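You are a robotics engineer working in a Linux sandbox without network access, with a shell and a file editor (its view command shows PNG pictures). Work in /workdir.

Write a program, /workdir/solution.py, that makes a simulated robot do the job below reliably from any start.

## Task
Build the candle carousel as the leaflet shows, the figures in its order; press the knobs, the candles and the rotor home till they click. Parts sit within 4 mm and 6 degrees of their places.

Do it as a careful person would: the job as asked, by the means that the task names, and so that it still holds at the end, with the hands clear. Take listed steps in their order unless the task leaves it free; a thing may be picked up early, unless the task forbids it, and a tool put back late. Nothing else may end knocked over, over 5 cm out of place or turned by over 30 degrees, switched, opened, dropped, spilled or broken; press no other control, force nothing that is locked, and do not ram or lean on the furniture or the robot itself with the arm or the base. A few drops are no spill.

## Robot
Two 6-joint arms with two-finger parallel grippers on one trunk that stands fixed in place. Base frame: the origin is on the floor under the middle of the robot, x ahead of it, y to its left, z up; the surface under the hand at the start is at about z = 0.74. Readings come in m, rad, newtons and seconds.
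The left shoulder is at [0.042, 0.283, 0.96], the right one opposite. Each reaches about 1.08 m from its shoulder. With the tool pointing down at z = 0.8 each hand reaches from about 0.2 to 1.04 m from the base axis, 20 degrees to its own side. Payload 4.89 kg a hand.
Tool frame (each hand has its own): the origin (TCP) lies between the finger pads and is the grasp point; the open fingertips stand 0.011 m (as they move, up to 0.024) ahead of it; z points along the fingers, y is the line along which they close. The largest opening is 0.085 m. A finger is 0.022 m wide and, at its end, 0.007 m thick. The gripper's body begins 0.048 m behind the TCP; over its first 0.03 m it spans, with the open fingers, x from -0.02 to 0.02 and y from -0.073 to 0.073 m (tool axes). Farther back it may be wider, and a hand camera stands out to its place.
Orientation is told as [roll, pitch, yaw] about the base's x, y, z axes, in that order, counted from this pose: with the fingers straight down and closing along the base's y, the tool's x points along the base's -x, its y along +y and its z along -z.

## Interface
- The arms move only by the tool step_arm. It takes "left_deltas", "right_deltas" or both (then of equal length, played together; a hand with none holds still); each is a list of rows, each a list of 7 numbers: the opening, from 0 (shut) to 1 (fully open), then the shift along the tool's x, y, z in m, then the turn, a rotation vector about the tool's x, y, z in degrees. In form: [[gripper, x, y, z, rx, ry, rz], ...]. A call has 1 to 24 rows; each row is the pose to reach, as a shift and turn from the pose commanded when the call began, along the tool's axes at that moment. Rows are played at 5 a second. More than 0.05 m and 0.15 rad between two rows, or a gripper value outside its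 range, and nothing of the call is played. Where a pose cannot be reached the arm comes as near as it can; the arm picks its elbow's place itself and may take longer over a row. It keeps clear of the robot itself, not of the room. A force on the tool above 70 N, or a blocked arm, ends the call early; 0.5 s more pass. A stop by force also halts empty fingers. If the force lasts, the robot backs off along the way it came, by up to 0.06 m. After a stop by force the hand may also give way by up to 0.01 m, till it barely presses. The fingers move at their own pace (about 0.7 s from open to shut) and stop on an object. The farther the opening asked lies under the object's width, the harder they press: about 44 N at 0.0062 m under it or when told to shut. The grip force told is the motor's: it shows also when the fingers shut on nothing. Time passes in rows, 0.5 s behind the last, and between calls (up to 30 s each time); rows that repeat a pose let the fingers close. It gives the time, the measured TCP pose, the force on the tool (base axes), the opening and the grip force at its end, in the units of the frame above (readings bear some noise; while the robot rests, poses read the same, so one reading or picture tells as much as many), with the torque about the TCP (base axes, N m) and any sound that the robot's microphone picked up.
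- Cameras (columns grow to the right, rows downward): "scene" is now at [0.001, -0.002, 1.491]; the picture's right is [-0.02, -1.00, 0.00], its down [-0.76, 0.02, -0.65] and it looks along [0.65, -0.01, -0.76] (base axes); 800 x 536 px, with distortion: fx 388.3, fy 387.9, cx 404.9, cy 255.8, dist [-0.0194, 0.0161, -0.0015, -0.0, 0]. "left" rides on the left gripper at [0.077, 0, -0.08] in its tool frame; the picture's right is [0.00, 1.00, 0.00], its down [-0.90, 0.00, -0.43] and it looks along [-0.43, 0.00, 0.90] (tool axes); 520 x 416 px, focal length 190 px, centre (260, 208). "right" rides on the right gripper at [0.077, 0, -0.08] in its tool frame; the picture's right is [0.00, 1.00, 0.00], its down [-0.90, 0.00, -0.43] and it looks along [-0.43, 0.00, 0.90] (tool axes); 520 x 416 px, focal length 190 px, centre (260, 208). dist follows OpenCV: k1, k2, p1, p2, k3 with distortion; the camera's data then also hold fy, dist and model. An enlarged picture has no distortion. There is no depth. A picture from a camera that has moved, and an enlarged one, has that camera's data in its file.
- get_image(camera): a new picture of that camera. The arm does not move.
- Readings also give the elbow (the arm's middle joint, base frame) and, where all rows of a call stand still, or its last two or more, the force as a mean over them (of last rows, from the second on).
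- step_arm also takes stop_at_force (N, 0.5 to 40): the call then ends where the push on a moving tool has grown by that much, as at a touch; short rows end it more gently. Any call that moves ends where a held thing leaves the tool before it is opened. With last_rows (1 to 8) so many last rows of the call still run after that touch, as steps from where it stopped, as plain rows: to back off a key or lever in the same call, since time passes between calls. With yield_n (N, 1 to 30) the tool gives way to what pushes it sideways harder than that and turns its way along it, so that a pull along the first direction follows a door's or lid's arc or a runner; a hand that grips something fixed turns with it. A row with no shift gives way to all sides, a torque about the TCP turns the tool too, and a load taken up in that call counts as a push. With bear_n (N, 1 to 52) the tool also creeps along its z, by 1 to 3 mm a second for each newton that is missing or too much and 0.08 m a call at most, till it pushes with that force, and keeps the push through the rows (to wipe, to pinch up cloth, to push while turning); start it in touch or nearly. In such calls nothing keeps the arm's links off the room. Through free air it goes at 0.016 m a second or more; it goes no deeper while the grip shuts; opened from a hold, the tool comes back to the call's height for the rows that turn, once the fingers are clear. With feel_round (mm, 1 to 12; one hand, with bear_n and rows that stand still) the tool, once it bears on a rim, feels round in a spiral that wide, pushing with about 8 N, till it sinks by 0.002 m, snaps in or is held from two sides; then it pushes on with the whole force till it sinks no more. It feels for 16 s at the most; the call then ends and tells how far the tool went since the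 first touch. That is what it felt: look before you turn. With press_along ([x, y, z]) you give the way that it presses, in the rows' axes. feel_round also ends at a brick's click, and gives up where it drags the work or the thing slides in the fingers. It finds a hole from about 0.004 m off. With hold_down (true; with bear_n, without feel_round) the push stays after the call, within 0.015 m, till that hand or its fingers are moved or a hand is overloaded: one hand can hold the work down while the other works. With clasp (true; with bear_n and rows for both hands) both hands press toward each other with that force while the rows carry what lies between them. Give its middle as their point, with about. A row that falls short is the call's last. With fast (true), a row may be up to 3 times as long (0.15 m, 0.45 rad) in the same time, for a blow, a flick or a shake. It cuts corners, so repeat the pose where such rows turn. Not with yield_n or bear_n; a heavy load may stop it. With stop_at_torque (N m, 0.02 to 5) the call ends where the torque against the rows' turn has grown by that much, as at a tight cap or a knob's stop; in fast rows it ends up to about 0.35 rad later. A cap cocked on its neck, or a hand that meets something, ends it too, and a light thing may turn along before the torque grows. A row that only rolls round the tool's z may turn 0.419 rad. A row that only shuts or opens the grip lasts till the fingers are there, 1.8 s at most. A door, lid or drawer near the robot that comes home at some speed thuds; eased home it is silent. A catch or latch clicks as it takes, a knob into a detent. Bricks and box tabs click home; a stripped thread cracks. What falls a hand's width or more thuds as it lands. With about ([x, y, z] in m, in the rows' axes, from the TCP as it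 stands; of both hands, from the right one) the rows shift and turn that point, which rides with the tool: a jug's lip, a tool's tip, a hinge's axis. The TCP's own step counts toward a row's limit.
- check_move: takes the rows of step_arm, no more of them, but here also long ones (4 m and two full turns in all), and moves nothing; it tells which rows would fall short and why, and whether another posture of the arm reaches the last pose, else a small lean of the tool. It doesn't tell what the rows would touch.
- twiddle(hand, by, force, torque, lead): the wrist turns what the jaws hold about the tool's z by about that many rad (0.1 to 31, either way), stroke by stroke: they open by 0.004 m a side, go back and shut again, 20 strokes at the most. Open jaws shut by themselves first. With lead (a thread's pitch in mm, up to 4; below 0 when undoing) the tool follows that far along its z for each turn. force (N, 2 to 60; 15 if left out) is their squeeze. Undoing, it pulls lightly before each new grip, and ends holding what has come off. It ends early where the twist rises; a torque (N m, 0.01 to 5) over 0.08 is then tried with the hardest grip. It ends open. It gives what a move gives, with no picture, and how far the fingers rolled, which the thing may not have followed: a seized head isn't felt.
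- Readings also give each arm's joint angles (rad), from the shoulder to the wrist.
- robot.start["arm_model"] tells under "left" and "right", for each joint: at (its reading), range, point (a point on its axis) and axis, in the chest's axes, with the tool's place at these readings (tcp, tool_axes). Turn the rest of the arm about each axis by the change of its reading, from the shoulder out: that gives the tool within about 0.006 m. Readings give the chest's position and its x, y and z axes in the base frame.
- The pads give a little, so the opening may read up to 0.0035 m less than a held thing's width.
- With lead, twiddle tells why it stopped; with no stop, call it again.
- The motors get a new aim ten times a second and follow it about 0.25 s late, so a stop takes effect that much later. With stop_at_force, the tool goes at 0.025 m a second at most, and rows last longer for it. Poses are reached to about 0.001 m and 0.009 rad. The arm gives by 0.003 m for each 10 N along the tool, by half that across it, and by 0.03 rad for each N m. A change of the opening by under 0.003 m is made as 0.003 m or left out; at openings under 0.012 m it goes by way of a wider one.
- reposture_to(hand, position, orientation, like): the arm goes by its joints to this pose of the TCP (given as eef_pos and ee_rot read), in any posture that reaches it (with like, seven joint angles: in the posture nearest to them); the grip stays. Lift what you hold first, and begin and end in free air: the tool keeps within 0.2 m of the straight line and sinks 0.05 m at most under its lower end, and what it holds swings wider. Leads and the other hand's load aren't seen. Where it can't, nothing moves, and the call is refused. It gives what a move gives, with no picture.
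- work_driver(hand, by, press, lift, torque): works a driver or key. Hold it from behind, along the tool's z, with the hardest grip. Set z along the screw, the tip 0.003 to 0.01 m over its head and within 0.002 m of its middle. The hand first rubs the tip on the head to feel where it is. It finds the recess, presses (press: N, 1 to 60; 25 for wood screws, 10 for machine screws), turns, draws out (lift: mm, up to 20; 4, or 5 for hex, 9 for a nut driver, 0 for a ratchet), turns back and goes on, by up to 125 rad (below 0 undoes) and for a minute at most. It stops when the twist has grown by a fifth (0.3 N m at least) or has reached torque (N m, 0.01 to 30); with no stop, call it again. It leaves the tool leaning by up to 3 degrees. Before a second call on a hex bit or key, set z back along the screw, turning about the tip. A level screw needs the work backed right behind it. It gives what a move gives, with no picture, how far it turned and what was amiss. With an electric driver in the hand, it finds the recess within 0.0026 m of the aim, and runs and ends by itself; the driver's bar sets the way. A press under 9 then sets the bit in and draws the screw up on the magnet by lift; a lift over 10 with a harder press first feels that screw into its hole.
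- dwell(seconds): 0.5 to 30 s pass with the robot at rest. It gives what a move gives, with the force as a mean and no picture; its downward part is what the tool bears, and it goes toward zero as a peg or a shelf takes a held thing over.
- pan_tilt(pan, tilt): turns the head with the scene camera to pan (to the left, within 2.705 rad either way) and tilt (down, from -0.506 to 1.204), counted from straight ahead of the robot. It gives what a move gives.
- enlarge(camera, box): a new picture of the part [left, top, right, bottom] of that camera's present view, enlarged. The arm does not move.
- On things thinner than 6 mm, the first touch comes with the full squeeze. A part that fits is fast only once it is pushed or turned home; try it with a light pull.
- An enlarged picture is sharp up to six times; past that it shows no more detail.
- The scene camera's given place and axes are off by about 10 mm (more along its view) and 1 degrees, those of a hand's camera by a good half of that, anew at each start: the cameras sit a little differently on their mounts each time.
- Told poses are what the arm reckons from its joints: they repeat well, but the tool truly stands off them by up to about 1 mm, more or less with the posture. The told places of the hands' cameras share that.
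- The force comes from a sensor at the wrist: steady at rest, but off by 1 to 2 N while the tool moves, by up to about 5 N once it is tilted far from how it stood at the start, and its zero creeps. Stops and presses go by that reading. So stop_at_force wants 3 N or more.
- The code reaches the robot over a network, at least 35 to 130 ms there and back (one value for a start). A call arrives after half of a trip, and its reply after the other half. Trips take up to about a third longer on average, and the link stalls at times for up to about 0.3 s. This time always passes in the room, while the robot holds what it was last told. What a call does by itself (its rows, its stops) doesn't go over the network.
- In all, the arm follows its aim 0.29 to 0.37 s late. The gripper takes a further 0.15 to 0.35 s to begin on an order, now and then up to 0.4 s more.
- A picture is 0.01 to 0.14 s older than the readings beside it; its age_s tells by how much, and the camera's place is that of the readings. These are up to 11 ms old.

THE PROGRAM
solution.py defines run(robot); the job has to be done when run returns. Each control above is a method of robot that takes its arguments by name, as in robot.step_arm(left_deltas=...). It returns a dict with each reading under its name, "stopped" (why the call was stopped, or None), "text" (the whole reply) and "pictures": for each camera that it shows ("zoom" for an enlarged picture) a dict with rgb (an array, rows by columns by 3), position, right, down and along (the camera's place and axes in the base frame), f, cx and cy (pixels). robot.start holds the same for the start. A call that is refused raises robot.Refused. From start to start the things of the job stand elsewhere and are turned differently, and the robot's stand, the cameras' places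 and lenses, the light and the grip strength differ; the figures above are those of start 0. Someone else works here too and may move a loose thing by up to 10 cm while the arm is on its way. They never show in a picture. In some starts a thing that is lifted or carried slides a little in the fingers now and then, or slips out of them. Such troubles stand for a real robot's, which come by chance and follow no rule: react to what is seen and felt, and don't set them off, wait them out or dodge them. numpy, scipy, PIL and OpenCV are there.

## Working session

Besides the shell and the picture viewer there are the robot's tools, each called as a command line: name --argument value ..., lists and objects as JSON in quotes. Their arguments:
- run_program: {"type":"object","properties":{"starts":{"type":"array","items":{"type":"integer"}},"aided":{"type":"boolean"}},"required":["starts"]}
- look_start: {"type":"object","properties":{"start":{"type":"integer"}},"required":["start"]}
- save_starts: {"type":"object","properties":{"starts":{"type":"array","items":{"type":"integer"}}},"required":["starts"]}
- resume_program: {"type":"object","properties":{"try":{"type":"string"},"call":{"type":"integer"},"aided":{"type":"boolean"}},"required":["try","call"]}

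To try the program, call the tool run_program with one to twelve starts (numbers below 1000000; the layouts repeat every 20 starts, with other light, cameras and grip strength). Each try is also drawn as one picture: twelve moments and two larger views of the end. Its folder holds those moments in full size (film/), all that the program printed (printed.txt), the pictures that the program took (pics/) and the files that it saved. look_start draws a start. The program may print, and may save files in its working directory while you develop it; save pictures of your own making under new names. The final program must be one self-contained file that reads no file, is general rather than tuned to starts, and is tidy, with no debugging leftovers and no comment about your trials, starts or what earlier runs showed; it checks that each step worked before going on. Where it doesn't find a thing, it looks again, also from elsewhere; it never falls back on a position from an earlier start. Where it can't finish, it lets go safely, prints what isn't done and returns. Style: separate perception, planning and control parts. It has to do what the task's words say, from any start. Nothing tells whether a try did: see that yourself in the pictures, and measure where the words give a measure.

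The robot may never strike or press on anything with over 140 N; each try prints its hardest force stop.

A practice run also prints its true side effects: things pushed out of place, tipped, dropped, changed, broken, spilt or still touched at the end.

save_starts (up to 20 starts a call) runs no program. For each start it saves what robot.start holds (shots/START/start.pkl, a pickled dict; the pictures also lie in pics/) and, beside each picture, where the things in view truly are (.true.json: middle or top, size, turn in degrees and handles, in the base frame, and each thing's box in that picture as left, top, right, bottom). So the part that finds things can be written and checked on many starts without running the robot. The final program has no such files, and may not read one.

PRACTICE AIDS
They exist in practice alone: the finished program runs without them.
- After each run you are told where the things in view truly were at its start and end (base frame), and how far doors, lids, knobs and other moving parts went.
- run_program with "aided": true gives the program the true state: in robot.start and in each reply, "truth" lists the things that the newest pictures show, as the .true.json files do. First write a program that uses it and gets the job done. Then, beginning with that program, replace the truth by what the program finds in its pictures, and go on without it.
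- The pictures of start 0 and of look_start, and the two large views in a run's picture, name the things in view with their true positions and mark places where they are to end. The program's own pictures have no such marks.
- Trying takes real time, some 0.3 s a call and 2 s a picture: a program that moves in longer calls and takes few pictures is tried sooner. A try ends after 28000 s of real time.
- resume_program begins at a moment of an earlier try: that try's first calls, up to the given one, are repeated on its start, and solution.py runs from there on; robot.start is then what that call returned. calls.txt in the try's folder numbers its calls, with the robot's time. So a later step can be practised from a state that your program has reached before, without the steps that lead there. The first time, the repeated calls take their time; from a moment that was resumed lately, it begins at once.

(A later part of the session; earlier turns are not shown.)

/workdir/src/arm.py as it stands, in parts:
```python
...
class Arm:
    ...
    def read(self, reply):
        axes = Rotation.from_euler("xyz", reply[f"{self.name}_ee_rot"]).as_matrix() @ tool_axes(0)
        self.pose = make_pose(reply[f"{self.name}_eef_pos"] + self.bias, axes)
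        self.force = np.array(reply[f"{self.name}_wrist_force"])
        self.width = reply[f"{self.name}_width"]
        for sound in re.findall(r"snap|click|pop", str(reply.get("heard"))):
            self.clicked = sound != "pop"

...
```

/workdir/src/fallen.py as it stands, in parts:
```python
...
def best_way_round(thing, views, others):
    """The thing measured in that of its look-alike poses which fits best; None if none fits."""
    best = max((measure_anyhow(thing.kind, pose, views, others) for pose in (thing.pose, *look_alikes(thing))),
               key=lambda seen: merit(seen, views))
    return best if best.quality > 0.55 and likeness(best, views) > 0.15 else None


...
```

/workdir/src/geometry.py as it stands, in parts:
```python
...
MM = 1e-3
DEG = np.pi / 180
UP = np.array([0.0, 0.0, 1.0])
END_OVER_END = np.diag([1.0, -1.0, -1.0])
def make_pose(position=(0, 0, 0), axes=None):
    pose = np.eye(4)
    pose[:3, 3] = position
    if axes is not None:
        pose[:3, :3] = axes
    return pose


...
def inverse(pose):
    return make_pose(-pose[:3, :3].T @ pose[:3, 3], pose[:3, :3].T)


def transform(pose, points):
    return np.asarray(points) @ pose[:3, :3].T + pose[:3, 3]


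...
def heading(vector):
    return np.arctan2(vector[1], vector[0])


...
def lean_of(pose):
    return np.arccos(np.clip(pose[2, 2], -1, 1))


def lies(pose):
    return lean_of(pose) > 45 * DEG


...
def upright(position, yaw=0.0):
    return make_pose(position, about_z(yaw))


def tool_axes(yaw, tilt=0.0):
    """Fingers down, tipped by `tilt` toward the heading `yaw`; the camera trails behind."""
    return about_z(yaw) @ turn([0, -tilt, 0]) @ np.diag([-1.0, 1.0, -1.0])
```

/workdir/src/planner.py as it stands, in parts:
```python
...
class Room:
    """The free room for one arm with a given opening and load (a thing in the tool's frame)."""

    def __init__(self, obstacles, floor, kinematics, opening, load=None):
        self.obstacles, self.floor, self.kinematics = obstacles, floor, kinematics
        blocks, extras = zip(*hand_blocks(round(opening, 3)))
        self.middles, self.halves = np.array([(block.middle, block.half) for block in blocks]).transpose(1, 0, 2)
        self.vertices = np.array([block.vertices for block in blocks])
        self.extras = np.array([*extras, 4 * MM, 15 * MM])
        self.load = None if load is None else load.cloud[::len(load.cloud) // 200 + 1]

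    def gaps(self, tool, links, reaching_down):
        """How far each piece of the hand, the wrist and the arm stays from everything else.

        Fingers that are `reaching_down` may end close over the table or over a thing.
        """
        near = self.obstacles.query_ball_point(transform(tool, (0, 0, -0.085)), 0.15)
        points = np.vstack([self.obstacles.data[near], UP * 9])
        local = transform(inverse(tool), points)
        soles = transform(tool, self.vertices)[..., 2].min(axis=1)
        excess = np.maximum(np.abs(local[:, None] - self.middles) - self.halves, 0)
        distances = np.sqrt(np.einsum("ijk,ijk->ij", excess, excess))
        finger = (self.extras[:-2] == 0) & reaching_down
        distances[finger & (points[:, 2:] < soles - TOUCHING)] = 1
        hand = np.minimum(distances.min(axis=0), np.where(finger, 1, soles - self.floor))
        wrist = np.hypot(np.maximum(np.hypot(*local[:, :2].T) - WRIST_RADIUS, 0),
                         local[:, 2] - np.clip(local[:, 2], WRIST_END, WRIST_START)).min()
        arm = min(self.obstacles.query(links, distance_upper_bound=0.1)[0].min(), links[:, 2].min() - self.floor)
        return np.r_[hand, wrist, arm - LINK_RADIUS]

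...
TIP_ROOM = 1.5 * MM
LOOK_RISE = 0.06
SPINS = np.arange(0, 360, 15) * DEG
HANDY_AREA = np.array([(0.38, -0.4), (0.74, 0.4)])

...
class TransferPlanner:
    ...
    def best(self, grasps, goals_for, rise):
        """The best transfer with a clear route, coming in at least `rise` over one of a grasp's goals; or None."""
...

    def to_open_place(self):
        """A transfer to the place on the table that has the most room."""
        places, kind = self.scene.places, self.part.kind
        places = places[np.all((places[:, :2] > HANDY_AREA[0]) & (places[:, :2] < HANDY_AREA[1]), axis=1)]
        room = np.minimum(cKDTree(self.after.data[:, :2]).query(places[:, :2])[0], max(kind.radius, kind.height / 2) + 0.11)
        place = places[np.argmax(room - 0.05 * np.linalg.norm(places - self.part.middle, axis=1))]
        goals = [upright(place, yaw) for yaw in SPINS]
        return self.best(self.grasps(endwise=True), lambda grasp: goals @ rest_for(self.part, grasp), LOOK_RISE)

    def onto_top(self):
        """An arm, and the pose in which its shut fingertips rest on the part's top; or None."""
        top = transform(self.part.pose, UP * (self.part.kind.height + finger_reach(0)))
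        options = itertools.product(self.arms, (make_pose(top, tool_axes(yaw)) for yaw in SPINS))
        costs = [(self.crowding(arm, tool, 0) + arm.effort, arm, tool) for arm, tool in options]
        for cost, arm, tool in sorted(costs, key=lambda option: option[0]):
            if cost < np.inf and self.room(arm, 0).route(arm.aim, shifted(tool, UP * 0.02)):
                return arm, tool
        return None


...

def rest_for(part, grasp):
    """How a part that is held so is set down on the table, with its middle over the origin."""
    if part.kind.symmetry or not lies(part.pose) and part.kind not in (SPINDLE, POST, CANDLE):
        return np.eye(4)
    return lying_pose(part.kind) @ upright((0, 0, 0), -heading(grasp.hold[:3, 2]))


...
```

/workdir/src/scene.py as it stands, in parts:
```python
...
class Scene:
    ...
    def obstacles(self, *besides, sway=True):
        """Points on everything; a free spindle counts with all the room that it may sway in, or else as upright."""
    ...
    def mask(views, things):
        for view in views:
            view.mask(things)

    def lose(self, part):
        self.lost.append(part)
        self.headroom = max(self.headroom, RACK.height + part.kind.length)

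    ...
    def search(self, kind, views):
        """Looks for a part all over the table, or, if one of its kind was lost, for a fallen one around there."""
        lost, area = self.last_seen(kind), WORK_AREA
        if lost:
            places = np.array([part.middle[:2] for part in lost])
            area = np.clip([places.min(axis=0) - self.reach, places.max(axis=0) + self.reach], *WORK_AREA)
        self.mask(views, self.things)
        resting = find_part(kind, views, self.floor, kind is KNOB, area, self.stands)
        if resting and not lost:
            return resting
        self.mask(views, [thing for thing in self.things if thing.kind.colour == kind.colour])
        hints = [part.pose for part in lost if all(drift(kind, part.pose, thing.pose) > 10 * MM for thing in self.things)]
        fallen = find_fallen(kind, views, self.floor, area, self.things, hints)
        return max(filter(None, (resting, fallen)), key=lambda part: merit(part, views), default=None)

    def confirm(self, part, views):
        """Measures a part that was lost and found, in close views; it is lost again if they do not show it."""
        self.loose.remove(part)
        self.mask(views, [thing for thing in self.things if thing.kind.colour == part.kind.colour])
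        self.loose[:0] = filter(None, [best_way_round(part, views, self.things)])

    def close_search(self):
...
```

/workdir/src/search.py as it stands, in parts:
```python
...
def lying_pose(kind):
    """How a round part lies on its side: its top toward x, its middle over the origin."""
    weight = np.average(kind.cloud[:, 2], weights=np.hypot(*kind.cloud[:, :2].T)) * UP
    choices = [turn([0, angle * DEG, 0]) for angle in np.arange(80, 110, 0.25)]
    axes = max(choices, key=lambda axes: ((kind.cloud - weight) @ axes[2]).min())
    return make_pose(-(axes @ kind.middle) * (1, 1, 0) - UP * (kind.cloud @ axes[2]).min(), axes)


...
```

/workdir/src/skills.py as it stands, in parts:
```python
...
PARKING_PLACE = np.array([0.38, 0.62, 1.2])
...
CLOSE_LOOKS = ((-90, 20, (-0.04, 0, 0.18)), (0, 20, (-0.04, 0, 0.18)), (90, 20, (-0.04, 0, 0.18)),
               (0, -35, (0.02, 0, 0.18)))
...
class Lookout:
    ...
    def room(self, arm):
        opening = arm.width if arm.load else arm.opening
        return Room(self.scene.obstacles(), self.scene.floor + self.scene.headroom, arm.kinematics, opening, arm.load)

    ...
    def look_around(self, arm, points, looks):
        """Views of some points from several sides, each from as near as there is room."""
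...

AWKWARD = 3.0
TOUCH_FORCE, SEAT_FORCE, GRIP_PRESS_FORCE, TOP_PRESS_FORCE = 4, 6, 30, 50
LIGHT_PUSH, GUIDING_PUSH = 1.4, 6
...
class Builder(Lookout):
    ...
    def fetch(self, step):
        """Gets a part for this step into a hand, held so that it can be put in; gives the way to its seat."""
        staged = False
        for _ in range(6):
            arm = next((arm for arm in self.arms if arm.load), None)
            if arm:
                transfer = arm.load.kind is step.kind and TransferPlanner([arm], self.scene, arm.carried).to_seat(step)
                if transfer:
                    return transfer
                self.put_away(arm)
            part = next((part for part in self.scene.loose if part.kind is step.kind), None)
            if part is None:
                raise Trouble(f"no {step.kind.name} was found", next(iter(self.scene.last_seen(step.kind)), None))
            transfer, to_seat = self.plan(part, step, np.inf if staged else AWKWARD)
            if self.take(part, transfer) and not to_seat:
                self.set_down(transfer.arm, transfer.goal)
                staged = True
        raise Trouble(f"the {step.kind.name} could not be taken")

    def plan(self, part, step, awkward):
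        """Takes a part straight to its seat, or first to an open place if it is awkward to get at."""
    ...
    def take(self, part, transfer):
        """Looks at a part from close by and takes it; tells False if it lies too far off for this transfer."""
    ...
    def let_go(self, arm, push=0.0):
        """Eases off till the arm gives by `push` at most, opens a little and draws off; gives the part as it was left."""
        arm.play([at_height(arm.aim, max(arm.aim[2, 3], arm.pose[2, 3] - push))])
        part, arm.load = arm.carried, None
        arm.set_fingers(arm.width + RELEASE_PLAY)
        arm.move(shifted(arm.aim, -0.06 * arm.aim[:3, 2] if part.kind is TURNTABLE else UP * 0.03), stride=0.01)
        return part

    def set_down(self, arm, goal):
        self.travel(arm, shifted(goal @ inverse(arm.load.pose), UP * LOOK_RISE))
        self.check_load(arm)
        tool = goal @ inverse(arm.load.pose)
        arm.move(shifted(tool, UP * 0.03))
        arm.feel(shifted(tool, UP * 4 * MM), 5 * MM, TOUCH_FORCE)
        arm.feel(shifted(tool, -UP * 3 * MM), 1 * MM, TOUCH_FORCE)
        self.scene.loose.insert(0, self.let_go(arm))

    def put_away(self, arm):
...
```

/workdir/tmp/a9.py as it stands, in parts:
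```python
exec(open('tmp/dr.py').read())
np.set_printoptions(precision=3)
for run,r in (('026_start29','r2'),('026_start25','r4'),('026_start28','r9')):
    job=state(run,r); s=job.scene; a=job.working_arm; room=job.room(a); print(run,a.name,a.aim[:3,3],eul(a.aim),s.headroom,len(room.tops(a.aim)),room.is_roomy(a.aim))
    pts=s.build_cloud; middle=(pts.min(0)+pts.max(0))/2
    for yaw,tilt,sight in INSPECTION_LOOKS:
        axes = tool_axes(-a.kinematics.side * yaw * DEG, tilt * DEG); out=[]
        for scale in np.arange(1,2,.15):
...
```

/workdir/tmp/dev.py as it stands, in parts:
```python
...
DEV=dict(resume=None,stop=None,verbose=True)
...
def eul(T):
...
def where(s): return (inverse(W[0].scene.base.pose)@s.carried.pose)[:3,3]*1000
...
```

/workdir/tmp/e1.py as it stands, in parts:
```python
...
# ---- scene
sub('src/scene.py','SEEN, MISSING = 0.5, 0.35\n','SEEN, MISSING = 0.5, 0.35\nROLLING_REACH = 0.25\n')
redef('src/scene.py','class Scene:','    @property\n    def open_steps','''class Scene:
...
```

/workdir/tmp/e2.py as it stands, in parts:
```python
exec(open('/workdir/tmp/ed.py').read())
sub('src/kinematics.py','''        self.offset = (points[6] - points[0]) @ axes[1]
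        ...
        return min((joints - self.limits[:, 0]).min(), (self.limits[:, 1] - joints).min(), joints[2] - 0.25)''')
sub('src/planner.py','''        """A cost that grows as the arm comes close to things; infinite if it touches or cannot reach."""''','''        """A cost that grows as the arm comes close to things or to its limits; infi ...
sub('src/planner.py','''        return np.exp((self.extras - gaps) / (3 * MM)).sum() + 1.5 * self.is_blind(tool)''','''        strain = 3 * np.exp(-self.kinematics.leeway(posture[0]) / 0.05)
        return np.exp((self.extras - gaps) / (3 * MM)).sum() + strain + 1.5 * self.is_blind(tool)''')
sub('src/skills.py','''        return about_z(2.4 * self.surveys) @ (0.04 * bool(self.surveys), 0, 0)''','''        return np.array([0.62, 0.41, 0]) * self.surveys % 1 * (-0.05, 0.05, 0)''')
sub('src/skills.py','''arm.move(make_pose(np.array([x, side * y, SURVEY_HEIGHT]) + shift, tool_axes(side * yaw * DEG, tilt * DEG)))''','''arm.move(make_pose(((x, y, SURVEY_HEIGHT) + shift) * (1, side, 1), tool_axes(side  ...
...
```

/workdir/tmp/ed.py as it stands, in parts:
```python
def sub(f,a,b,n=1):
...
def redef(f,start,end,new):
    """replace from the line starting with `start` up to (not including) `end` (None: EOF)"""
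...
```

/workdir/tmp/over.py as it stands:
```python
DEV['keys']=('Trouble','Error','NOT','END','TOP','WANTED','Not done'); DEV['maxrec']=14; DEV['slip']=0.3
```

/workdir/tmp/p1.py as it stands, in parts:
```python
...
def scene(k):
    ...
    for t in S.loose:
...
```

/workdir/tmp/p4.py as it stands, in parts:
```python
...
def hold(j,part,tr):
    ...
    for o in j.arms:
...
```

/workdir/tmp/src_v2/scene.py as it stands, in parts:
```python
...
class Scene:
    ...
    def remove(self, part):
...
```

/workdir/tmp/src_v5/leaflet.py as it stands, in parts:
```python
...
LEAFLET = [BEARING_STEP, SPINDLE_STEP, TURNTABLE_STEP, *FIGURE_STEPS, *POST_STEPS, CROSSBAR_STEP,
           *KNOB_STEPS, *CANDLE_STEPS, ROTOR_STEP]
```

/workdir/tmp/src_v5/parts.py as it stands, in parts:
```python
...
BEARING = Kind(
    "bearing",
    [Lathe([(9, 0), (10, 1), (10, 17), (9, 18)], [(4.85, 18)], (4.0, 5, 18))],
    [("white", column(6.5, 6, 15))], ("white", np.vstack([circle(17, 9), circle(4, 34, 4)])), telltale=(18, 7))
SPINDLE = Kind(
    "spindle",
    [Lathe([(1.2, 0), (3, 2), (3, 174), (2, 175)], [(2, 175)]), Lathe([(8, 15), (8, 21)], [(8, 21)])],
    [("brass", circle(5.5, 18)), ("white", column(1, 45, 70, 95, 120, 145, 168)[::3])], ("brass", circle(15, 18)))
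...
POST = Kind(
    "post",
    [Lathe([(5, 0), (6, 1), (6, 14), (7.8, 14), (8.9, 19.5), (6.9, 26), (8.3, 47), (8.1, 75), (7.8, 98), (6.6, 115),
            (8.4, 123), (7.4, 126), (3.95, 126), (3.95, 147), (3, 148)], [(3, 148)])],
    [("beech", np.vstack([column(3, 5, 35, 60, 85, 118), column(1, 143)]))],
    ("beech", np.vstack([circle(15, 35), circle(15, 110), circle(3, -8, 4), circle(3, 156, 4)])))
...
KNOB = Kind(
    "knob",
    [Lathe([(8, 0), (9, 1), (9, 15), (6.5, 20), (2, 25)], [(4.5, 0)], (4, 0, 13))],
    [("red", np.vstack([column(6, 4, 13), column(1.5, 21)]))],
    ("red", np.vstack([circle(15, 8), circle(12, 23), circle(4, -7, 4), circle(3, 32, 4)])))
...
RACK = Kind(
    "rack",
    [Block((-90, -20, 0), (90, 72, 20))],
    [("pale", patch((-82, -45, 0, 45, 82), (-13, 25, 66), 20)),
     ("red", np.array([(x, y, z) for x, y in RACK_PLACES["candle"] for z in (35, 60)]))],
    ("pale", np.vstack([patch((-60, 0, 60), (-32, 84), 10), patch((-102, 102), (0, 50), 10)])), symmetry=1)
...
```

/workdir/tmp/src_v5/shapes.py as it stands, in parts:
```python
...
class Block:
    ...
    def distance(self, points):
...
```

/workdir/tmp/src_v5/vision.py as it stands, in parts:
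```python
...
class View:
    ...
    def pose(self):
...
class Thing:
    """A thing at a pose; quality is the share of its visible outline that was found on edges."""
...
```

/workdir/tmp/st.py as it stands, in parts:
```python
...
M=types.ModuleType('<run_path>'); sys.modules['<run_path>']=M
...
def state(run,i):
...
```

```bash
cd /workdir; cat > tmp/e3.py <<'EOF'
exec(open('/workdir/tmp/ed.py').read())
sub('src/planner.py','''    """The free room for one arm with a given opening and load (a thing in the tool's frame)."""

    def __init__(self, obstacles, floor, kinematics, opening, load=None):
        self.obstacles, self.floor, self.kinematics = obstacles, floor, kinematics
''','''    """The free room for one arm with a given opening and load (a thing in the tool's frame).

    headroom: how far the hand has to stay over the floor.
    """

    def __init__(self, obstacles, floor, kinematics, opening, load=None, headroom=0.0):
        self.obstacles, self.floor, self.kinematics, self.headroom = obstacles, floor, kinematics, headroom
''')
sub('src/planner.py','np.where(finger, 1, soles - self.floor))','np.where(finger, 1, soles - self.floor - self.headroom))')
sub('src/skills.py','''Room(self.scene.obstacles(), self.scene.floor + self.scene.headroom, arm.kinematics, opening, arm.load)''','''Room(self.scene.obstacles(), self.scene.floor, arm.kinematics, opening, arm.load, self.scene.headroom)''')
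EOF
python tmp/e3.py; ./mk "$(cat tmp/over.py)"; python tmp/a9.py; awk '/STEP 4/,/STEP 6/' runs/026_start28/full.txt | grep -v "  home\|measure_tipped\|refined\|sink" | cut -c1-200
```

```text
2700 lines
026_start29 left [ 0.672 -0.003  1.12 ] -62/18/0 0.195 6 True
   [0.94, 0.97, 1.0, 1.03, 1.07, 1.1, 1.13] .xxxxx.
   [0.92, 0.94, 0.97, 1.0, 1.02, 1.05, 1.07] ..xxxx.
   [0.93, 0.95, 0.98, 1.01, 1.04, 1.07, 1.1] ..xxxxx
   [0.94, 0.97, 1.0, 1.03, 1.07, 1.1, 1.13] .xxxxxx
   [0.89, 0.92, 0.96, 0.99, 1.02, 1.06, 1.09] .......
026_start25 right [ 0.652 -0.228  1.12 ] 41/-0/0 0.16799999999999998 7 True
   [1.02, 1.05, 1.08, 1.12, 1.15, 1.18, 1.22] xxxxx..
   [1.0, 1.03, 1.05, 1.08, 1.11, 1.13, 1.16] xxxxx..
   [1.01, 1.04, 1.07, 1.09, 1.12, 1.15, 1.18] xxxxxxx
   [1.02, 1.05, 1.08, 1.12, 1.15, 1.18, 1.22] xxxxxxx
   [0.97, 1.0, 1.04, 1.07, 1.11, 1.14, 1.18] .......
026_start28 left [0.482 0.082 1.12 ] 101/0/-0 0.19762882648939611 9 True
   [1.02, 1.05, 1.08, 1.11, 1.15, 1.18, 1.21] xxx....
   [1.0, 1.03, 1.05, 1.08, 1.1, 1.13, 1.16] x......
   [1.01, 1.03, 1.06, 1.09, 1.12, 1.15, 1.18] xxxxxxx
   [1.02, 1.05, 1.08, 1.11, 1.15, 1.18, 1.21] xxxxxxx
   [0.97, 1.0, 1.04, 1.07, 1.11, 1.14, 1.17] .......
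[383] STEP 4 snowman 
[383]  plan snowman left pick 105/25/0 place 105/25/0 cost 0.4 STAGING
[388]   fit#168 sharpen snowman q0.95 [ 0.8 -1.1  0.4  0.   0.   0. ]
[388]   fit#169 measure_resting snowman q0.95 [ 0.  0. -0. -0. -0.  0.]
[391]   fit#170 take snowman q0.98 [ 0.  -0.5  0.4  0.   0.   0. ]
[391]   fit#171 take snowman q0.95 [-0.  -0.2  0.2  0.   0.   0. ]
[393]   fit#172 measure_gripped snowman q0.96 [-0.  -0.3 -0.2  0.  -0.  -0. ]
[399]   play 8 4 False F [-0.6  0.   1.6] w23.6 err [0.1 0.1 0. ] part [ 251.1 -135.1    1.6]
[402]  plan snowman right pick 105/35/-0 place 120/29/4 cost 4.3 
[409]   fit#175 sharpen snowman q0.80 [ 0.1 -1.3 -0.   0.   0.   0. ]
[409]   fit#176 measure_resting snowman q0.80 [-0.  0. -0.  0. -0.  0.]
[412]   fit#177 take snowman q0.91 [ 0.3 -0.7  0.3  0.   0.   0. ]
[412]   fit#178 take snowman q0.82 [ 0.  -0.   0.1  0.   0.   0. ]
[414]   fit#179 measure_gripped snowman q0.91 [-0.1 -0.6 -0.1 -0.  -0.   0. ]
[421]   fit#180 sharpen base q0.95 [-0.4  0.2  1.3 -0.   0.   0.1]
[421]   fit#181 measure_seated spindle q0.95 [-0.2 -0.3  0.  -0.7  0.1 -0. ]
[421]   fit#182 measure_seated turntable q0.86 [-0.   0.3 -0.   2.   0.2  1.9]
[424]   peg tipped 3.0 fig out/on/up [ 0.7 -0.4 14.7] lean 5.7 z 45.3
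[426]   peg tipped 3.0 fig out/on/up [0.1 0.4 5.4] lean 5.8 z 45.4
[428]   peg tipped 3.3 fig out/on/up [ 0.7 -0.2  1.7] lean 6.2 z 45.4
[430]   peg tipped 3.0 fig out/on/up [ 0.6 -0.1  0.6] lean 5.7 z 45.5
[432]   peg tipped 2.9 fig out/on/up [ 0.8  0.3 -0.4] lean 5.7 z 45.6
[434]   peg tipped 2.1 fig out/on/up [ 1.  -0.5 -0.4] lean 4.4 z 45.8
[436]   peg tipped 2.0 fig out/on/up [ 0.8 -0.2 -1.8] lean 4.5 z 46.0
[438]   peg tipped 1.8 fig out/on/up [ 0.5  0.2 -2.9] lean 3.9 z 46.2
[440]   peg tipped 1.7 fig out/on/up [ 0.5  0.3 -4.5] lean 3.7 z 46.2
[442]   peg tipped 1.8 fig out/on/up [ 0.2  1.  -5.4] lean 3.8 z 46.1
[444]   peg tipped 1.8 fig out/on/up [-0.1  1.  -6.2] lean 3.8 z 45.8
[446]   peg tipped 2.2 fig out/on/up [-0.   1.  -7.5] lean 4.5 z 45.5
[448]   peg tipped 2.4 fig out/on/up [-0.   0.9 -8.7] lean 4.9 z 45.1
[450]   peg tipped -3.0 fig out/on/up [ 0.3  1.3 -8.6] lean 6.0 z 45.2
[459]   fit#213 sharpen base q0.91 [ 0.2 -0.  -0.3  0.  -0.  -0.1]
[459]   fit#214 measure_seated spindle q0.89 [-0.  -0.3  0.   0.5  0.3 -0. ]
[459]   fit#215 measure_seated turntable q0.62 [-0.1  1.5  0.1 -2.   0.  -1.3]
[459]   fit#216 measure_seated snowman q0.28 [  1.6   1.8 -10.5   0.3   0.4  -0. ]
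Trouble: the snowman is not home.
[469]   fit#217 sharpen base q0.94 [-0.1 -0.3  0.3 -0.  -0.   0.2]
[469]   fit#218 measure_seated spindle q0.94 [-0.5  0.5 -0.2  0.9  0.8 -0.1]
[469]   fit#219 measure_seated turntable q0.91 [ 0.3 -0.2  0.  -1.7 -1.8 -3.2]
[469]   fit#220 measure_seated gnome q0.95 [ 0.3  0.2 -0.6 -0.6  0.1  0.1]
[469]   fit#221 measure_seated snowman q0.90 [-0.   0.2  0.4 -0.1  0.5  0. ]
[469]  recovered; loose:  []
[469] STEP 5 fir 
[469]  plan fir right pick 135/35/0 place -15/30/-1 cost 1.5 
[473]   fit#222 sharpen fir q0.98 [ 0.9 -2.4  3.7  0.   0.   0. ]
[473]   fit#223 measure_resting fir q0.98 [ 0. -0.  0. -0.  0.  0.]
[476]   fit#224 take fir q0.97 [0.2 0.2 0.1 0.  0.  0. ]
[476]   fit#225 take fir q0.92 [-0.   0.1 -0.   0.   0.   0. ]
[478]   fit#226 measure_gripped fir q0.97 [-0.1 -0.2  0.   0.1 -0.1 -0. ]
[480]   FORCED SLIP fir [577. 169. 847.]
Trouble: the fir slipped out of the fingers.
[494]   fit#227 sharpen base q0.94 [ 0.1  0.1  0.2  0.   0.  -0. ]
[494]   fit#228 measure_seated spindle q0.94 [-0.1  0.2 -0.3  0.   0.  -0. ]
[494]   fit#229 measure_seated turntable q0.92 [ 0.1 -0.1 -0.   0.  -0.  -0.2]
[494]   fit#230 measure_seated gnome q0.96 [-0.2 -0.  -0.5 -0.3  0.1  0. ]
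[494]   fit#231 measure_seated snowman q0.91 [ 0.1  0.2  0.4 -0.1  0.   0. ]
[528]   fit#232 measure_freely fir q0.64 [ 1.8 -0.9  0.1 -1.1 -1.4 -4.6]
[528]   fit#233 measure_freely fir q0.64 [ 1.6  0.1  0.3  0.3 -0.8  0.7]
[528]   fit#234 measure_freely fir q0.64 [ 0.9 -1.9  2.7  0.7 -1.  -3.8]
[528]   fit#235 measure_freely fir q0.86 [-0.5  2.5 -2.  -7.  -6.4 -5.4]
[528]   fit#236 measure_freely fir q0.60 [ 2.6 -0.6  3.1 -1.1 -8.6 -3.2]
[528]   fit#237 measure_freely fir q0.57 [-0.2 -0.4 -1.6  2.2  2.5 -0.5]
[528]   fit#238 measure_freely fir q0.27 [ 1.4  0.5 -0.4  1.1 -1.9  0. ]
[528]   fit#239 measure_freely fir q0.18 [-0.7  0.2  0.1  1.3  1.  -0.3]
[528]   fit#240 measure_freely fir q0.88 [ 1.3 -0.3 -0.4 -6.1  1.1  0.7]
[528]   fit#241 measure_freely fir q0.61 [-2.3 -0.3 -1.9  2.   5.4 -0.1]
[536]   fit#242 measure_freely fir q0.79 [-0.   0.5 -1.5 -0.7 -1.5 -0.6]
[536]   fit#243 measure_freely fir q0.27 [-0.3  0.3 -0.2  0.1  1.5  0.6]
[536]   CONFIRM fir 3 [640. 197. 750.] lean 99 q0.88 -> [([641.0, 197.0, 748.0], 97, 0.79)]
[536]  recovered; loose:  []
[536] STEP 5 fir 
[536]  plan fir right pick -16/-7/0 place -60/-11/0 cost 1.2 STAGING
[542]   fit#244 sharpen fir q0.96 [-0.1 -0.8  0.5 -0.  -0.   0.2]
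[542]   fit#245 measure_resting fir q0.96 [-0.  0.  0.  0.  0. -0.]
[545]   fit#246 take fir q0.93 [-0.2  0.1  0.8  0.  -0.   0. ]
[545]   fit#247 take fir q0.92 [-0.  -0.   0.2  0.  -0.   0. ]
[547]   fit#248 measure_gripped fir q0.79 [ 0.4  0.4  0.3  0.1 -0.   0.1]
[553]   play 8 4 False F [ 0.7 -0.2  1.4] w23.2 err [0.1 0.2 0. ] part [271.8 -84.2  13.8]
[556]  plan fir left pick -60/-56/0 place 34/41/3 cost 5.1 
[563]   fit#251 sharpen fir q0.34 [-0.2  1.2  1.4 -0.  -0.  -2.9]
[563]   fit#252 measure_resting fir q0.36 [-0.3  0.2  0.1  0.   0.  -0.3]
Trouble: the fir is not where it was.
[581]   fit#253 sharpen base q0.95 [ 0.1  0.3 -1.5  0.  -0.  -0.1]
[581]   fit#254 measure_seated spindle q0.96 [-0.2 -0.1  0.1 -0.   0.1  0. ]
[581]   fit#255 measure_seated turntable q0.92 [ 0.1  0.1  0.  -0.5  0.  -1.6]
[581]   fit#256 measure_seated gnome q0.97 [ 0.1 -0.1 -0.2  0.4  0.1 -0. ]
[581]   fit#257 measure_seated snowman q0.91 [-0.1 -0.3  0.3  0.3 -0.1 -0. ]
[616]  recovered; loose:  []
[616] STEP 5 fir 
[616]  plan fir right pick -60/-11/0 place -60/-11/0 cost 1.2 STAGING
[620]   fit#258 sharpen fir q0.76 [-1.5  0.2  0.   0.   0.   1.7]
[620]   fit#259 measure_resting fir q0.97 [ 0.1  0.4 -1.  -2.7 -1.6 -0.9]
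[623]   fit#260 take fir q0.96 [ 0.1  0.2  0.5 -0.  -0.  -0.1]
[623]   fit#261 take fir q0.93 [ 0.1  0.  -0.   0.   0.  -0.1]
[625]   fit#262 measure_gripped fir q0.91 [ 0.4  0.   0.2  0.  -0.1  0.2]
[631]   play 7 4 False F [-0.2  0.   1.9] w22.9 err [-0.3  0.3  0. ] part [273.1 -82.1  15.6]
[634]  plan fir left pick -60/-56/0 place 34/41/3 cost 5.1 
[641]   fit#265 sharpen fir q0.68 [ 0.6 -0.4 -0.1 -0.   0.   1.6]
[641]   fit#266 measure_resting fir q0.44 [-1.  -0.7 -0.1 -0.1 -0.   3.4]
Trouble: the fir is not where it was.
[659]   fit#267 sharpen base q0.95 [-0.  -0.   0.2 -0.  -0.   0. ]
[659]   fit#268 measure_seated spindle q0.95 [-0.1  0.1  0.2  0.1  0.  -0. ]
[659]   fit#269 measure_seated turntable q0.91 [ 0.1 -0.1  0.  -0.1 -0.   0.1]
[659]   fit#270 measure_seated gnome q0.96 [-0.  -0.1 -0.2  0.1  0.  -0. ]
[659]   fit#271 measure_seated snowman q0.92 [-0.1 -0.1  0.3 -0.1  0.1  0. ]
[694]  recovered; loose:  []
[694] STEP 5 fir 
[694]  plan fir right pick -60/-11/0 place -60/-11/0 cost 1.2 STAGING
[698]   fit#272 sharpen fir q0.76 [-0.8 -0.4 -0.9  0.  -0.   1.3]
[698]   fit#273 measure_resting fir q0.94 [ 0.1  0.3 -1.  -2.7 -1.6 -0.8]
[701]   fit#274 take fir q0.94 [-0.1  0.2  1.  -0.   0.  -0. ]
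[701]   fit#275 take fir q0.89 [-0.  -0.   0.2  0.  -0.   0. ]
[703]   fit#276 measure_gripped fir q0.93 [ 0.3 -0.1  0.4 -0.  -0.1  0.1]
[709]   play 7 4 False F [ 0.7 -0.3  1.4] w22.9 err [-0.2 -0.1  0. ] part [272.7 -82.4  15.5]
[712]  plan fir left pick -60/-56/0 place 34/41/3 cost 5.0 
[719]   fit#279 sharpen fir q0.95 [ 1.1 -0.   1.  -0.   0.  -4.9]
[719]   fit#280 measure_resting fir q0.96 [ 0.1  0.   0.3 -0.2 -0.1 -0. ]
[722]   fit#281 take fir q0.94 [-0.3  0.4 -1.5  0.   0.   0.5]
[722]   fit#282 take fir q0.88 [-0.3  0.1 -0.9 -0.  -0.   0.5]
Trouble: the fingers missed the fir.
[743]   fit#283 sharpen base q0.95 [-0.   0.2 -0.2  0.  -0.  -0. ]
[743]   fit#284 measure_seated spindle q0.96 [ 0.2 -0.1  0.2 -0.1 -0.   0. ]
[743]   fit#285 measure_seated turntable q0.91 [-0.2  0.1  0.1  0.2 -0.  -0.1]
[743]   fit#286 measure_seated gnome q0.97 [-0.   0.1 -0.3 -0.1  0.1  0. ]
[743]   fit#287 measure_seated snowman q0.90 [ 0.2  0.   0.4 -0.2 -0.1  0. ]
[778]  recovered; loose:  []
[778] STEP 5 fir 
[778]  plan fir right pick -60/-10/0 place -60/-11/0 cost 1.1 STAGING
[782]   fit#288 sharpen fir q0.82 [ 0.1 -1.5 -0.8 -0.   0.   1.7]
[782]   fit#289 measure_resting fir q0.97 [ 0.1  0.3 -0.9 -2.2 -1.3 -0.6]
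[782]  plan fir right pick -59/-8/0 place -60/-11/0 cost 0.8 STAGING
[786]   fit#290 sharpen fir q0.94 [-0.2  0.   0.4  0.   0.  -0. ]
[786]   fit#291 measure_resting fir q0.95 [-0.   0.  -0.  -0.1 -0.  -0. ]
[789]   fit#292 take fir q0.96 [ 0.4  0.5  0.2 -0.  -0.  -0. ]
[789]   fit#293 take fir q0.79 [ 0.2  0.  -0.5 -0.  -0.   0. ]
[791]   fit#294 measure_gripped fir q0.94 [ 0.1  0.2  0.3 -0.  -0.  -0. ]
[797]   play 7 4 False F [0.4 0.  2. ] w23.2 err [0.1 0.3 0. ] part [273.1 -82.5  15.6]
[800]  plan fir left pick -60/-56/0 place 34/41/3 cost 7.1 
[807]   fit#297 sharpen fir q1.00 [-0.5  0.4  0.2  0.   0.   3.3]
[807]   fit#298 measure_resting fir q0.95 [ 0.1 -0.2  0.4 -0.1 -0.1  0.2]
[810]   fit#299 take fir q0.93 [-0.   0.5 -0.4  0.   0.   0.8]
[810]   fit#300 take fir q0.80 [-0.   0.1  0.8 -0.   0.   0.9]
[812]   fit#301 measure_gripped fir q0.85 [ 0.4 -0.  -0.1  0.  -0.1  0.1]
[818]   play 7 4 False F [0.2 1.2 2.9] w23.2 err [0.5 0.  0. ] part [276.2 -95.7  16.7]
[821]  plan fir left pick -90/-56/0 place 34/41/3 cost 5.1 
[825]   fit#304 sharpen fir q0.80 [-0.5  0.5 -1.1  0.   0.   0.5]
[825]   fit#305 measure_resting fir q0.89 [-0.1 -0.1 -0.7 -2.6 -0.1  0.2]
[828]   fit#306 take fir q0.96 [ 0.1  0.2 -0.6  0.  -0.  -0.1]
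[828]   fit#307 take fir q0.91 [ 0.1  0.   0.  -0.   0.  -0. ]
[830]   fit#308 measure_gripped fir q0.94 [ 0.1 -0.1 -0.1 -0.  -0.  -0.1]
[838]   fit#309 sharpen base q0.96 [ 0.2 -0.2  0.1  0.   0.  -0.1]
[838]   fit#310 measure_seated spindle q0.94 [-0.1  0.3  0.  -0.   0.2  0. ]
[838]   fit#311 measure_seated turntable q0.79 [ 0.1 -0.2 -0.   0.4 -0.2 -2.4]
[841]   peg tipped 3.0 fig out/on/up [-0.5  0.9 15. ] lean 4.8 z 45.6
[843]   peg tipped 3.1 fig out/on/up [ 0.9 -0.3  4.7] lean 5.0 z 45.7
[845]   peg tipped 2.6 fig out/on/up [0.6 0.1 2.8] lean 4.3 z 45.9
[847]   peg tipped 2.7 fig out/on/up [0.5 0.3 1.2] lean 4.4 z 45.9
[849]   peg tipped 2.6 fig out/on/up [0.6 0.2 0.3] lean 4.3 z 45.9
[851]   peg tipped 2.6 fig out/on/up [ 0.2 -0.2 -0.9] lean 4.2 z 45.8
[853]   peg tipped 2.7 fig out/on/up [ 0.2  0.1 -1.8] lean 4.4 z 45.8
[855]   peg tipped 2.7 fig out/on/up [ 0.4  0.2 -3.7] lean 4.4 z 45.9
[857]   peg tipped 2.3 fig out/on/up [ 0.9  0.5 -4.6] lean 3.7 z 45.9
[859]   peg tipped 2.5 fig out/on/up [ 1.   0.7 -5.6] lean 4.0 z 45.8
[861]   peg tipped 2.5 fig out/on/up [ 0.8  0.5 -7.3] lean 4.1 z 45.6
[863]   peg tipped 2.7 fig out/on/up [ 0.7  0.8 -8.3] lean 4.3 z 45.6
[865]   peg tipped 2.7 fig out/on/up [ 0.6  0.6 -9.2] lean 4.3 z 45.4
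[867]   peg tipped 2.7 fig out/on/up [ 0.6  0.5 -9.1] lean 4.4 z 45.3
[876]   fit#342 sharpen base q0.97 [ 0.1  0.1  0.   0.   0.  -0. ]
[876]   fit#343 measure_seated spindle q0.97 [-0.2 -0.3  0.   0.2 -0.3 -0. ]
[876]   fit#344 measure_seated turntable q0.86 [-0.2 -0.   0.   0.3  0.1 -0.4]
[876]   fit#345 measure_seated fir q0.95 [ 0.1  1.3 -0.1 -0.5  0.5  0. ]
[876]  built fir [-1.3  0.1  0. ] lean 4.7
[876] STEP 6 post 
```

```bash
cd /workdir; cat > tmp/e4.py <<'EOF'
exec(open('/workdir/tmp/ed.py').read())
redef('src/planner.py','    def to_open_place','    def onto_top','''    def to_open_place(self):
        """A transfer to the place on the table that has the most room; a part that can stand is stood up there."""
        places, kind = self.scene.places, self.part.kind
        places = places[np.all((places[:, :2] > HANDY_AREA[0]) & (places[:, :2] < HANDY_AREA[1]), axis=1)]
        room = np.minimum(cKDTree(self.after.data[:, :2]).query(places[:, :2])[0], kind.length / 2 + 0.11)
        place = places[np.argmax(room - 0.05 * np.linalg.norm(places - self.part.middle, axis=1))]
        grasps, goals = self.grasps(endwise=True), np.array([upright(place, yaw) for yaw in SPINS])
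        stood = laid = None
        if not stays_lying(self.part):
            stood = self.best(grasps, lambda grasp: goals, LOOK_RISE)
        if stays_lying(self.part) or lies(self.part.pose) and not (stood and stood.cost < 2 * AWKWARD):
            laid = self.best(grasps, lambda grasp: goals @ laid_down(kind, grasp), LOOK_RISE)
        return laid or stood

''')
redef('src/planner.py','def rest_for','# =====','''def stays_lying(part):
    """Whether a part is laid, not stood, on the table: it would not stand, or is handier as it lies."""
    return part.kind in (SPINDLE, POST) or part.kind is KNOB and lies(part.pose)


def laid_down(kind, grasp):
    """A round part on its side, with its middle over the origin, and rolled so that the hand comes from above."""
    return lying_pose(kind) @ upright((0, 0, 0), -heading(grasp.hold[:3, 2]))


''')
sub('src/planner.py','LOOK_RISE = 0.06\n','LOOK_RISE = 0.06\nAWKWARD = 3.0\n')
sub('src/skills.py','AWKWARD = 3.0\n','')
sub('src/skills.py','        staged = False\n','        stagings = 0\n')
sub('src/skills.py','''            transfer, to_seat = self.plan(part, step, np.inf if staged else AWKWARD)
            if self.take(part, transfer) and not to_seat:
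                self.set_down(transfer.arm, transfer.goal)
                staged = True
''','''            may_stage = stagings < 1 + (lies(part.pose) and not stays_lying(part))
            transfer, to_seat = self.plan(part, step, AWKWARD if may_stage else np.inf)
            if self.take(part, transfer) and not to_seat:
                self.set_down(transfer.arm, transfer.goal)
                stagings += 1
''')
sub('src/skills.py','''        self.scene.loose.insert(0, self.let_go(arm))
''','''        part = self.let_go(arm)
        self.scene.loose.insert(0, part)
        if lies(part.pose) and part.kind is not KNOB:
            self.scene.confirm(part, self.look_around(arm, part.cloud, CLOSE_LOOKS))
''')
sub('src/scene.py','''        """Measures a part that was lost and found, in close views; it is lost again if they do not show it."""
        self.loose.remove(part)
        self.mask(views, [thing for thing in self.things if thing.kind.colour == part.kind.colour])
        self.loose[:0] = filter(None, [best_way_round(part, views, self.things)])
''','''        """Measures a part that has fallen or may have rolled, in close views; it is lost if they do not show it."""
        if views:
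            self.loose.remove(part)
            self.mask_alike(views, part.kind)
            self.loose[:0] = filter(None, [best_way_round(part, views, self.things)])
            self.lost += [part] * (part.kind in self.wanted)
''')
sub('src/scene.py','''        self.mask(views, [thing for thing in self.things if thing.kind.colour == kind.colour])
''','''        self.mask_alike(views, kind)
''')
sub('src/scene.py','''    def lose(self''','''    def mask_alike(self, views, kind):
        self.mask(views, [thing for thing in self.things if thing.kind.colour == kind.colour])

    def lose(self''')
EOF
python tmp/e4.py; ./mk "$(cat tmp/over.py)"; cat > tmp/a10.py <<'EOF'
# random fallen poses in real build states: does a plan exist?
exec(open('tmp/dr.py').read())
import time,copy,glob
rng=np.random.default_rng(int(sys.argv[1])); M.DEV['verbose']=False
runs=sys.argv[2].split(','); kinds=sys.argv[3].split(',') if len(sys.argv)>3 else None
T0=time.time()
while time.time()-T0<500:
    run=rng.choice(runs); i=int(rng.choice([0,1,3,4,5,6,7,9,11,12,13,14])); step=LEAFLET[i]
    if kinds and step.kind.name not in kinds or not os.path.exists('runs/%s/state_%d.pkl'%(run,i)): continue
    job=state(run,i); s=job.scene; s.lost=[]; s.headroom=0; K=step.kind
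    for a in job.arms:
        a.kinematics.shoulder=-a.kinematics.side*.138; a.load=None; a.aim=make_pose(PARKING_PLACE*(1,a.kinematics.side,1),tool_axes(0)); a.parked=True
    old=next((p for p in s.loose if p.kind is K),None)
    if old is None: continue
    s.loose.remove(old); tree=s.obstacles()
    for _ in range(200):
        pl=np.r_[(old.middle+rng.uniform(0,1)*(s.base.middle-old.middle))[:2]+rng.normal(0,.05,2),s.floor]
        t=Thing(K,upright(pl,rng.uniform(0,6.3))@lying_pose(K)@upright((0,0,0),rng.uniform(0,6.3)))
        if K is BEARING and rng.random()<.3: t=Thing(K,make_pose(pl+UP*K.height,END_OVER_END))
        inb=np.linalg.norm((t.cloud-s.base.pose[:3,3])[:,:2],axis=1).min()<.1 or RACK.hull.distance(transform(inverse(s.rack.pose),t.cloud)).min()<0
        if tree.query(t.cloud)[0].min()>2*MM and not inb: break
    gap=tree.query(t.cloud)[0].min(); s.loose.insert(0,t); res=''; t0=time.time(); st=0; lean=lean_of(t.pose)/DEG
    for hop in range(4):
        may=st<1+(lies(t.pose) and not stays_lying(t))
        try: tr,seat=M.Builder.__dict__['plan'].__closure__[2].cell_contents(job,t,step,AWKWARD if may else np.inf) if 0 else (lambda f:f(job,t,step,AWKWARD if may else np.inf))([c.cell_contents for c in Builder.plan.__closure__ if getattr(c.cell_contents,'__name__','')=='plan'][0])
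        except Trouble: res+=' NO WAY'; break
        res+=' %s %s %s->%s %.1f;'%('seat' if seat else 'lay' if lies(tr.goal) else 'stand',tr.arm.name[0],eul(t.pose@tr.grasp.pick),eul(tr.goal@tr.grasp.hold),tr.cost)
        if seat: break
        t=Thing(K,tr.goal); s.loose[0]=t; st+=1
    else: res+=' ENDLESS'
    print(run[9:],i,K.name,'lean %.0f gap %.0f'%(lean,gap*1000),res,'%.0fs'%(time.time()-t0),flush=True)
EOF
ls -d runs/02[0-3]*/state_14.pkl runs/01[89]*/state_14.pkl 2>/dev/null | cut -d/ -f2 | tr '\n' ' '
```

```text
2717 lines
022_start26 023_start22 023_start24 
```

```bash
cd /workdir; ls -d runs/*/state_11.pkl | cut -d/ -f2 | tr '\n' ' '; R=022_start26,023_start22,023_start24,026_start27,026_start28,026_start25,025_start29; (python tmp/a10.py 1 $R > tmp/o1.txt 2>&1 &) ; python tmp/a10.py 2 $R > tmp/o2.txt 2>&1; sleep 20; cat tmp/o1.txt tmp/o2.txt | wc -l; cat tmp/o1.txt tmp/o2.txt | grep -c " seat .*; [0-9]*s" ; cat tmp/o1.txt tmp/o2.txt | grep -v "gap [0-9]* seat .* [012]\.[0-9]; " | sort -k3,3 | cut -c1-220 | head -70
```

```text
021_start9 022_start26 023_start22 023_start24 026_start27 436
399
22 0 bearing lean 180 gap 15  lay r 105/45/0->120/-45/-0 1.1; seat r 120/30/0->-8/-60/-0 1.6; 1s
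22 0 bearing lean 180 gap 75  lay r -90/45/0->-105/-45/0 1.1; seat r 75/-45/0->82/45/0 1.3; 1s
22 0 bearing lean 90 gap 5  seat r 133/30/0->-103/-60/-0 2.0; 1s
22 0 bearing lean 90 gap 52  seat r 7/-45/0->30/45/0 1.3; 1s
22 0 bearing lean 90 gap 62  seat r 133/20/0->-36/-70/-0 2.0; 1s
22 0 bearing lean 90 gap 65  seat r 29/30/0->-8/-60/-0 1.5; 1s
24 0 bearing lean 90 gap 23  seat r 130/30/0->157/-60/0 1.8; 1s
24 0 bearing lean 90 gap 45  seat r 104/-45/0->80/45/0 1.3; 1s
25 0 bearing lean 180 gap 21  lay r -15/45/0->30/-45/0 1.2; lay r -150/-0/0->-45/-0/0 1.5; seat r 135/20/0->91/-70/0 2.0; 1s
25 0 bearing lean 180 gap 30  lay r -0/45/0->30/-45/0 1.1; lay r -150/-0/0->-15/-0/0 2.0; seat r -15/-45/0->1/45/-0 1.3; 1s
25 0 bearing lean 180 gap 65  lay r -60/45/0->-75/-45/0 1.1; seat r 105/-45/0->76/45/0 1.3; 1s
25 0 bearing lean 180 gap 65  lay r -75/45/0->-75/-45/0 1.1; seat r 105/-45/0->76/45/0 1.3; 1s
25 0 bearing lean 90 gap 16  seat r 3/30/0->78/-60/0 4.4; 1s
26 0 bearing lean 180 gap 18  lay r 75/45/0->75/-45/0 1.6; seat r -105/-45/0->-104/45/0 1.4; 1s
26 0 bearing lean 180 gap 39  lay r -105/45/0->-90/-45/0 1.1; seat r 90/-45/0->106/45/-0 1.2; 1s
26 0 bearing lean 90 gap 16  lay r 4/-0/0->-0/-0/0 1.4; seat r -90/-45/0->-112/45/0 1.3; 1s
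26 0 bearing lean 90 gap 4  lay r -86/-30/0->-90/-0/0 2.4; seat l 180/20/0->16/-70/-0 2.8; 1s
26 0 bearing lean 90 gap 8  lay r -27/-0/0->-30/-0/0 1.5; seat r 60/20/0->68/-70/-0 1.9; 1s
27 0 bearing lean 180 gap 42  lay r 60/45/0->60/-45/0 1.1; seat r 60/20/-0->14/-70/-0 1.9; 1s
27 0 bearing lean 90 gap 14  seat r 111/30/0->30/-60/-0 1.7; 1s
27 0 bearing lean 90 gap 35  seat r 8/30/0->14/-60/-0 1.5; 1s
27 0 bearing lean 90 gap 57  seat r 1/30/0->16/-60/-0 1.6; 1s
27 0 bearing lean 90 gap 75  seat r 46/-45/0->53/45/-0 1.3; 1s
27 0 bearing lean 90 gap 8  seat r 134/-45/0->149/45/-0 1.3; 1s
27 0 bearing lean 90 gap 90  seat r 61/-45/-0->62/45/-0 1.2; 1s
28 0 bearing lean 180 gap 74  lay r 105/45/0->75/-45/0 1.2; seat r 75/30/0->75/-60/0 2.4; 1s
28 0 bearing lean 180 gap 8  lay l -150/45/0->45/-45/0 1.9; seat r 45/20/15->-60/-70/-0 5.3; 1s
28 0 bearing lean 90 gap 27  seat r 161/20/0->-60/-70/-0 2.1; 1s
28 0 bearing lean 90 gap 67  seat l 140/20/0->26/-70/0 2.2; 1s
28 0 bearing lean 90 gap 67  seat r -87/20/0->-59/-70/-0 1.9; 1s
29 0 bearing lean 180 gap 27  lay r 15/45/0->15/-45/0 1.1; seat r 15/30/0->-34/-60/-0 1.7; 1s
29 0 bearing lean 180 gap 3  lay r 105/-45/0->105/45/0 2.1; seat l 105/-45/0->101/45/0 1.2; 1s
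29 0 bearing lean 180 gap 40  lay r -0/45/0->-0/-45/0 1.2; seat r 180/-45/0->146/45/0 1.3; 1s
29 0 bearing lean 90 gap 24  seat l 37/20/8->46/-70/0 4.5; 1s
29 0 bearing lean 90 gap 30  lay l 173/-0/0->165/-0/0 0.8; seat r 165/-45/0->147/45/0 1.3; 2s
29 0 bearing lean 90 gap 49  seat l 122/-45/0->96/45/0 1.3; 1s
29 0 bearing lean 90 gap 6  seat l 85/30/0->65/-60/0 1.7; 1s
29 0 bearing lean 90 gap 7  NO WAY 0s
22 11 candle lean 90 gap 104  seat l -129/-30/-0->6/60/-0 1.8; 5s
22 11 candle lean 90 gap 16  stand r -121/20/15->77/-70/-0 5.3; seat l -60/15/0->-53/15/-0 0.7; 2s
22 11 candle lean 90 gap 49  stand r -36/10/0->67/-80/0 2.2; seat l -60/15/0->-53/15/-0 0.7; 3s
22 11 candle lean 90 gap 5  lay r -55/-0/15->-60/-0/0 3.4; stand r 120/20/0->76/-70/0 1.4; seat l -60/15/0->-53/15/-0 0.7; 3s
22 11 candle lean 90 gap 70  seat r 81/-45/0->15/45/-0 2.3; 4s
22 11 candle lean 90 gap 71  stand r 62/10/0->69/-80/0 1.5; seat l -60/15/0->-53/15/-0 0.7; 4s
22 11 candle lean 90 gap 75  seat l 45/-30/0->-63/60/-0 1.3; 4s
22 12 candle lean 90 gap 12  stand r -72/20/15->46/-70/-0 4.8; seat r 0/15/0->7/15/-0 0.7; 2s
22 12 candle lean 90 gap 2  seat r 26/45/8->-126/-45/-0 4.7; 2s
22 12 candle lean 90 gap 22  seat r -140/-45/0->35/45/0 1.5; 4s
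22 12 candle lean 90 gap 78  stand r 95/20/0->78/-70/0 1.4; seat r 0/15/0->7/15/-0 0.7; 6s
22 12 candle lean 90 gap 80  seat r 29/-45/0->35/45/0 1.3; 5s
22 12 candle lean 90 gap 80  stand r -30/10/0->65/-80/0 1.6; seat r -0/15/0->7/15/-0 0.7; 5s
22 13 candle lean 90 gap 44  seat r -5/20/0->-24/-70/-0 1.4; 2s
22 13 candle lean 90 gap 57  seat r 87/-30/0->152/60/0 1.2; 4s
22 13 candle lean 90 gap 60  seat r -61/20/0->-27/-70/-0 1.4; 2s
22 14 candle lean 90 gap 110  seat l -158/20/0->54/-70/0 2.1; 1s
22 14 candle lean 90 gap 17  seat r -75/10/0->-42/-80/-0 3.0; 1s
22 14 candle lean 90 gap 49  seat r -63/-30/0->145/60/0 1.3; 1s
22 14 candle lean 90 gap 53  seat r 117/10/0->-37/-80/-0 1.5; 1s
22 14 candle lean 90 gap 59  seat l 79/10/0->42/-80/0 1.5; 3s
22 14 candle lean 90 gap 61  seat r 96/-30/0->138/60/0 1.1; 3s
22 14 candle lean 90 gap 63  seat l 33/10/0->50/-80/0 1.5; 3s
22 14 candle lean 90 gap 91  seat r -47/10/0->-41/-80/-0 1.4; 2s
24 11 candle lean 90 gap 20  seat r -22/-30/0->-3/60/0 1.5; 2s
24 11 candle lean 90 gap 22  stand r -128/10/8->-87/-80/0 2.9; seat r -30/15/0->-33/15/-0 0.6; 4s
24 11 candle lean 90 gap 25  seat r 15/-30/0->-3/60/0 2.3; 1s
24 11 candle lean 90 gap 4  lay r 16/-0/0->15/-0/0 0.9; seat r 15/-30/0->-4/60/0 1.1; 3s
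24 11 candle lean 90 gap 5  seat r 67/10/8->97/-80/0 3.4; 2s
24 12 candle lean 90 gap 10  seat r 168/-45/0->71/45/0 2.1; 4s
24 12 candle lean 90 gap 14  lay r 107/-0/0->105/-0/0 1.3; seat r 105/-30/0->59/60/0 1.1; 6s
24 12 candle lean 90 gap 22  seat r -125/-30/0->-19/60/-0 1.2; 4s
```

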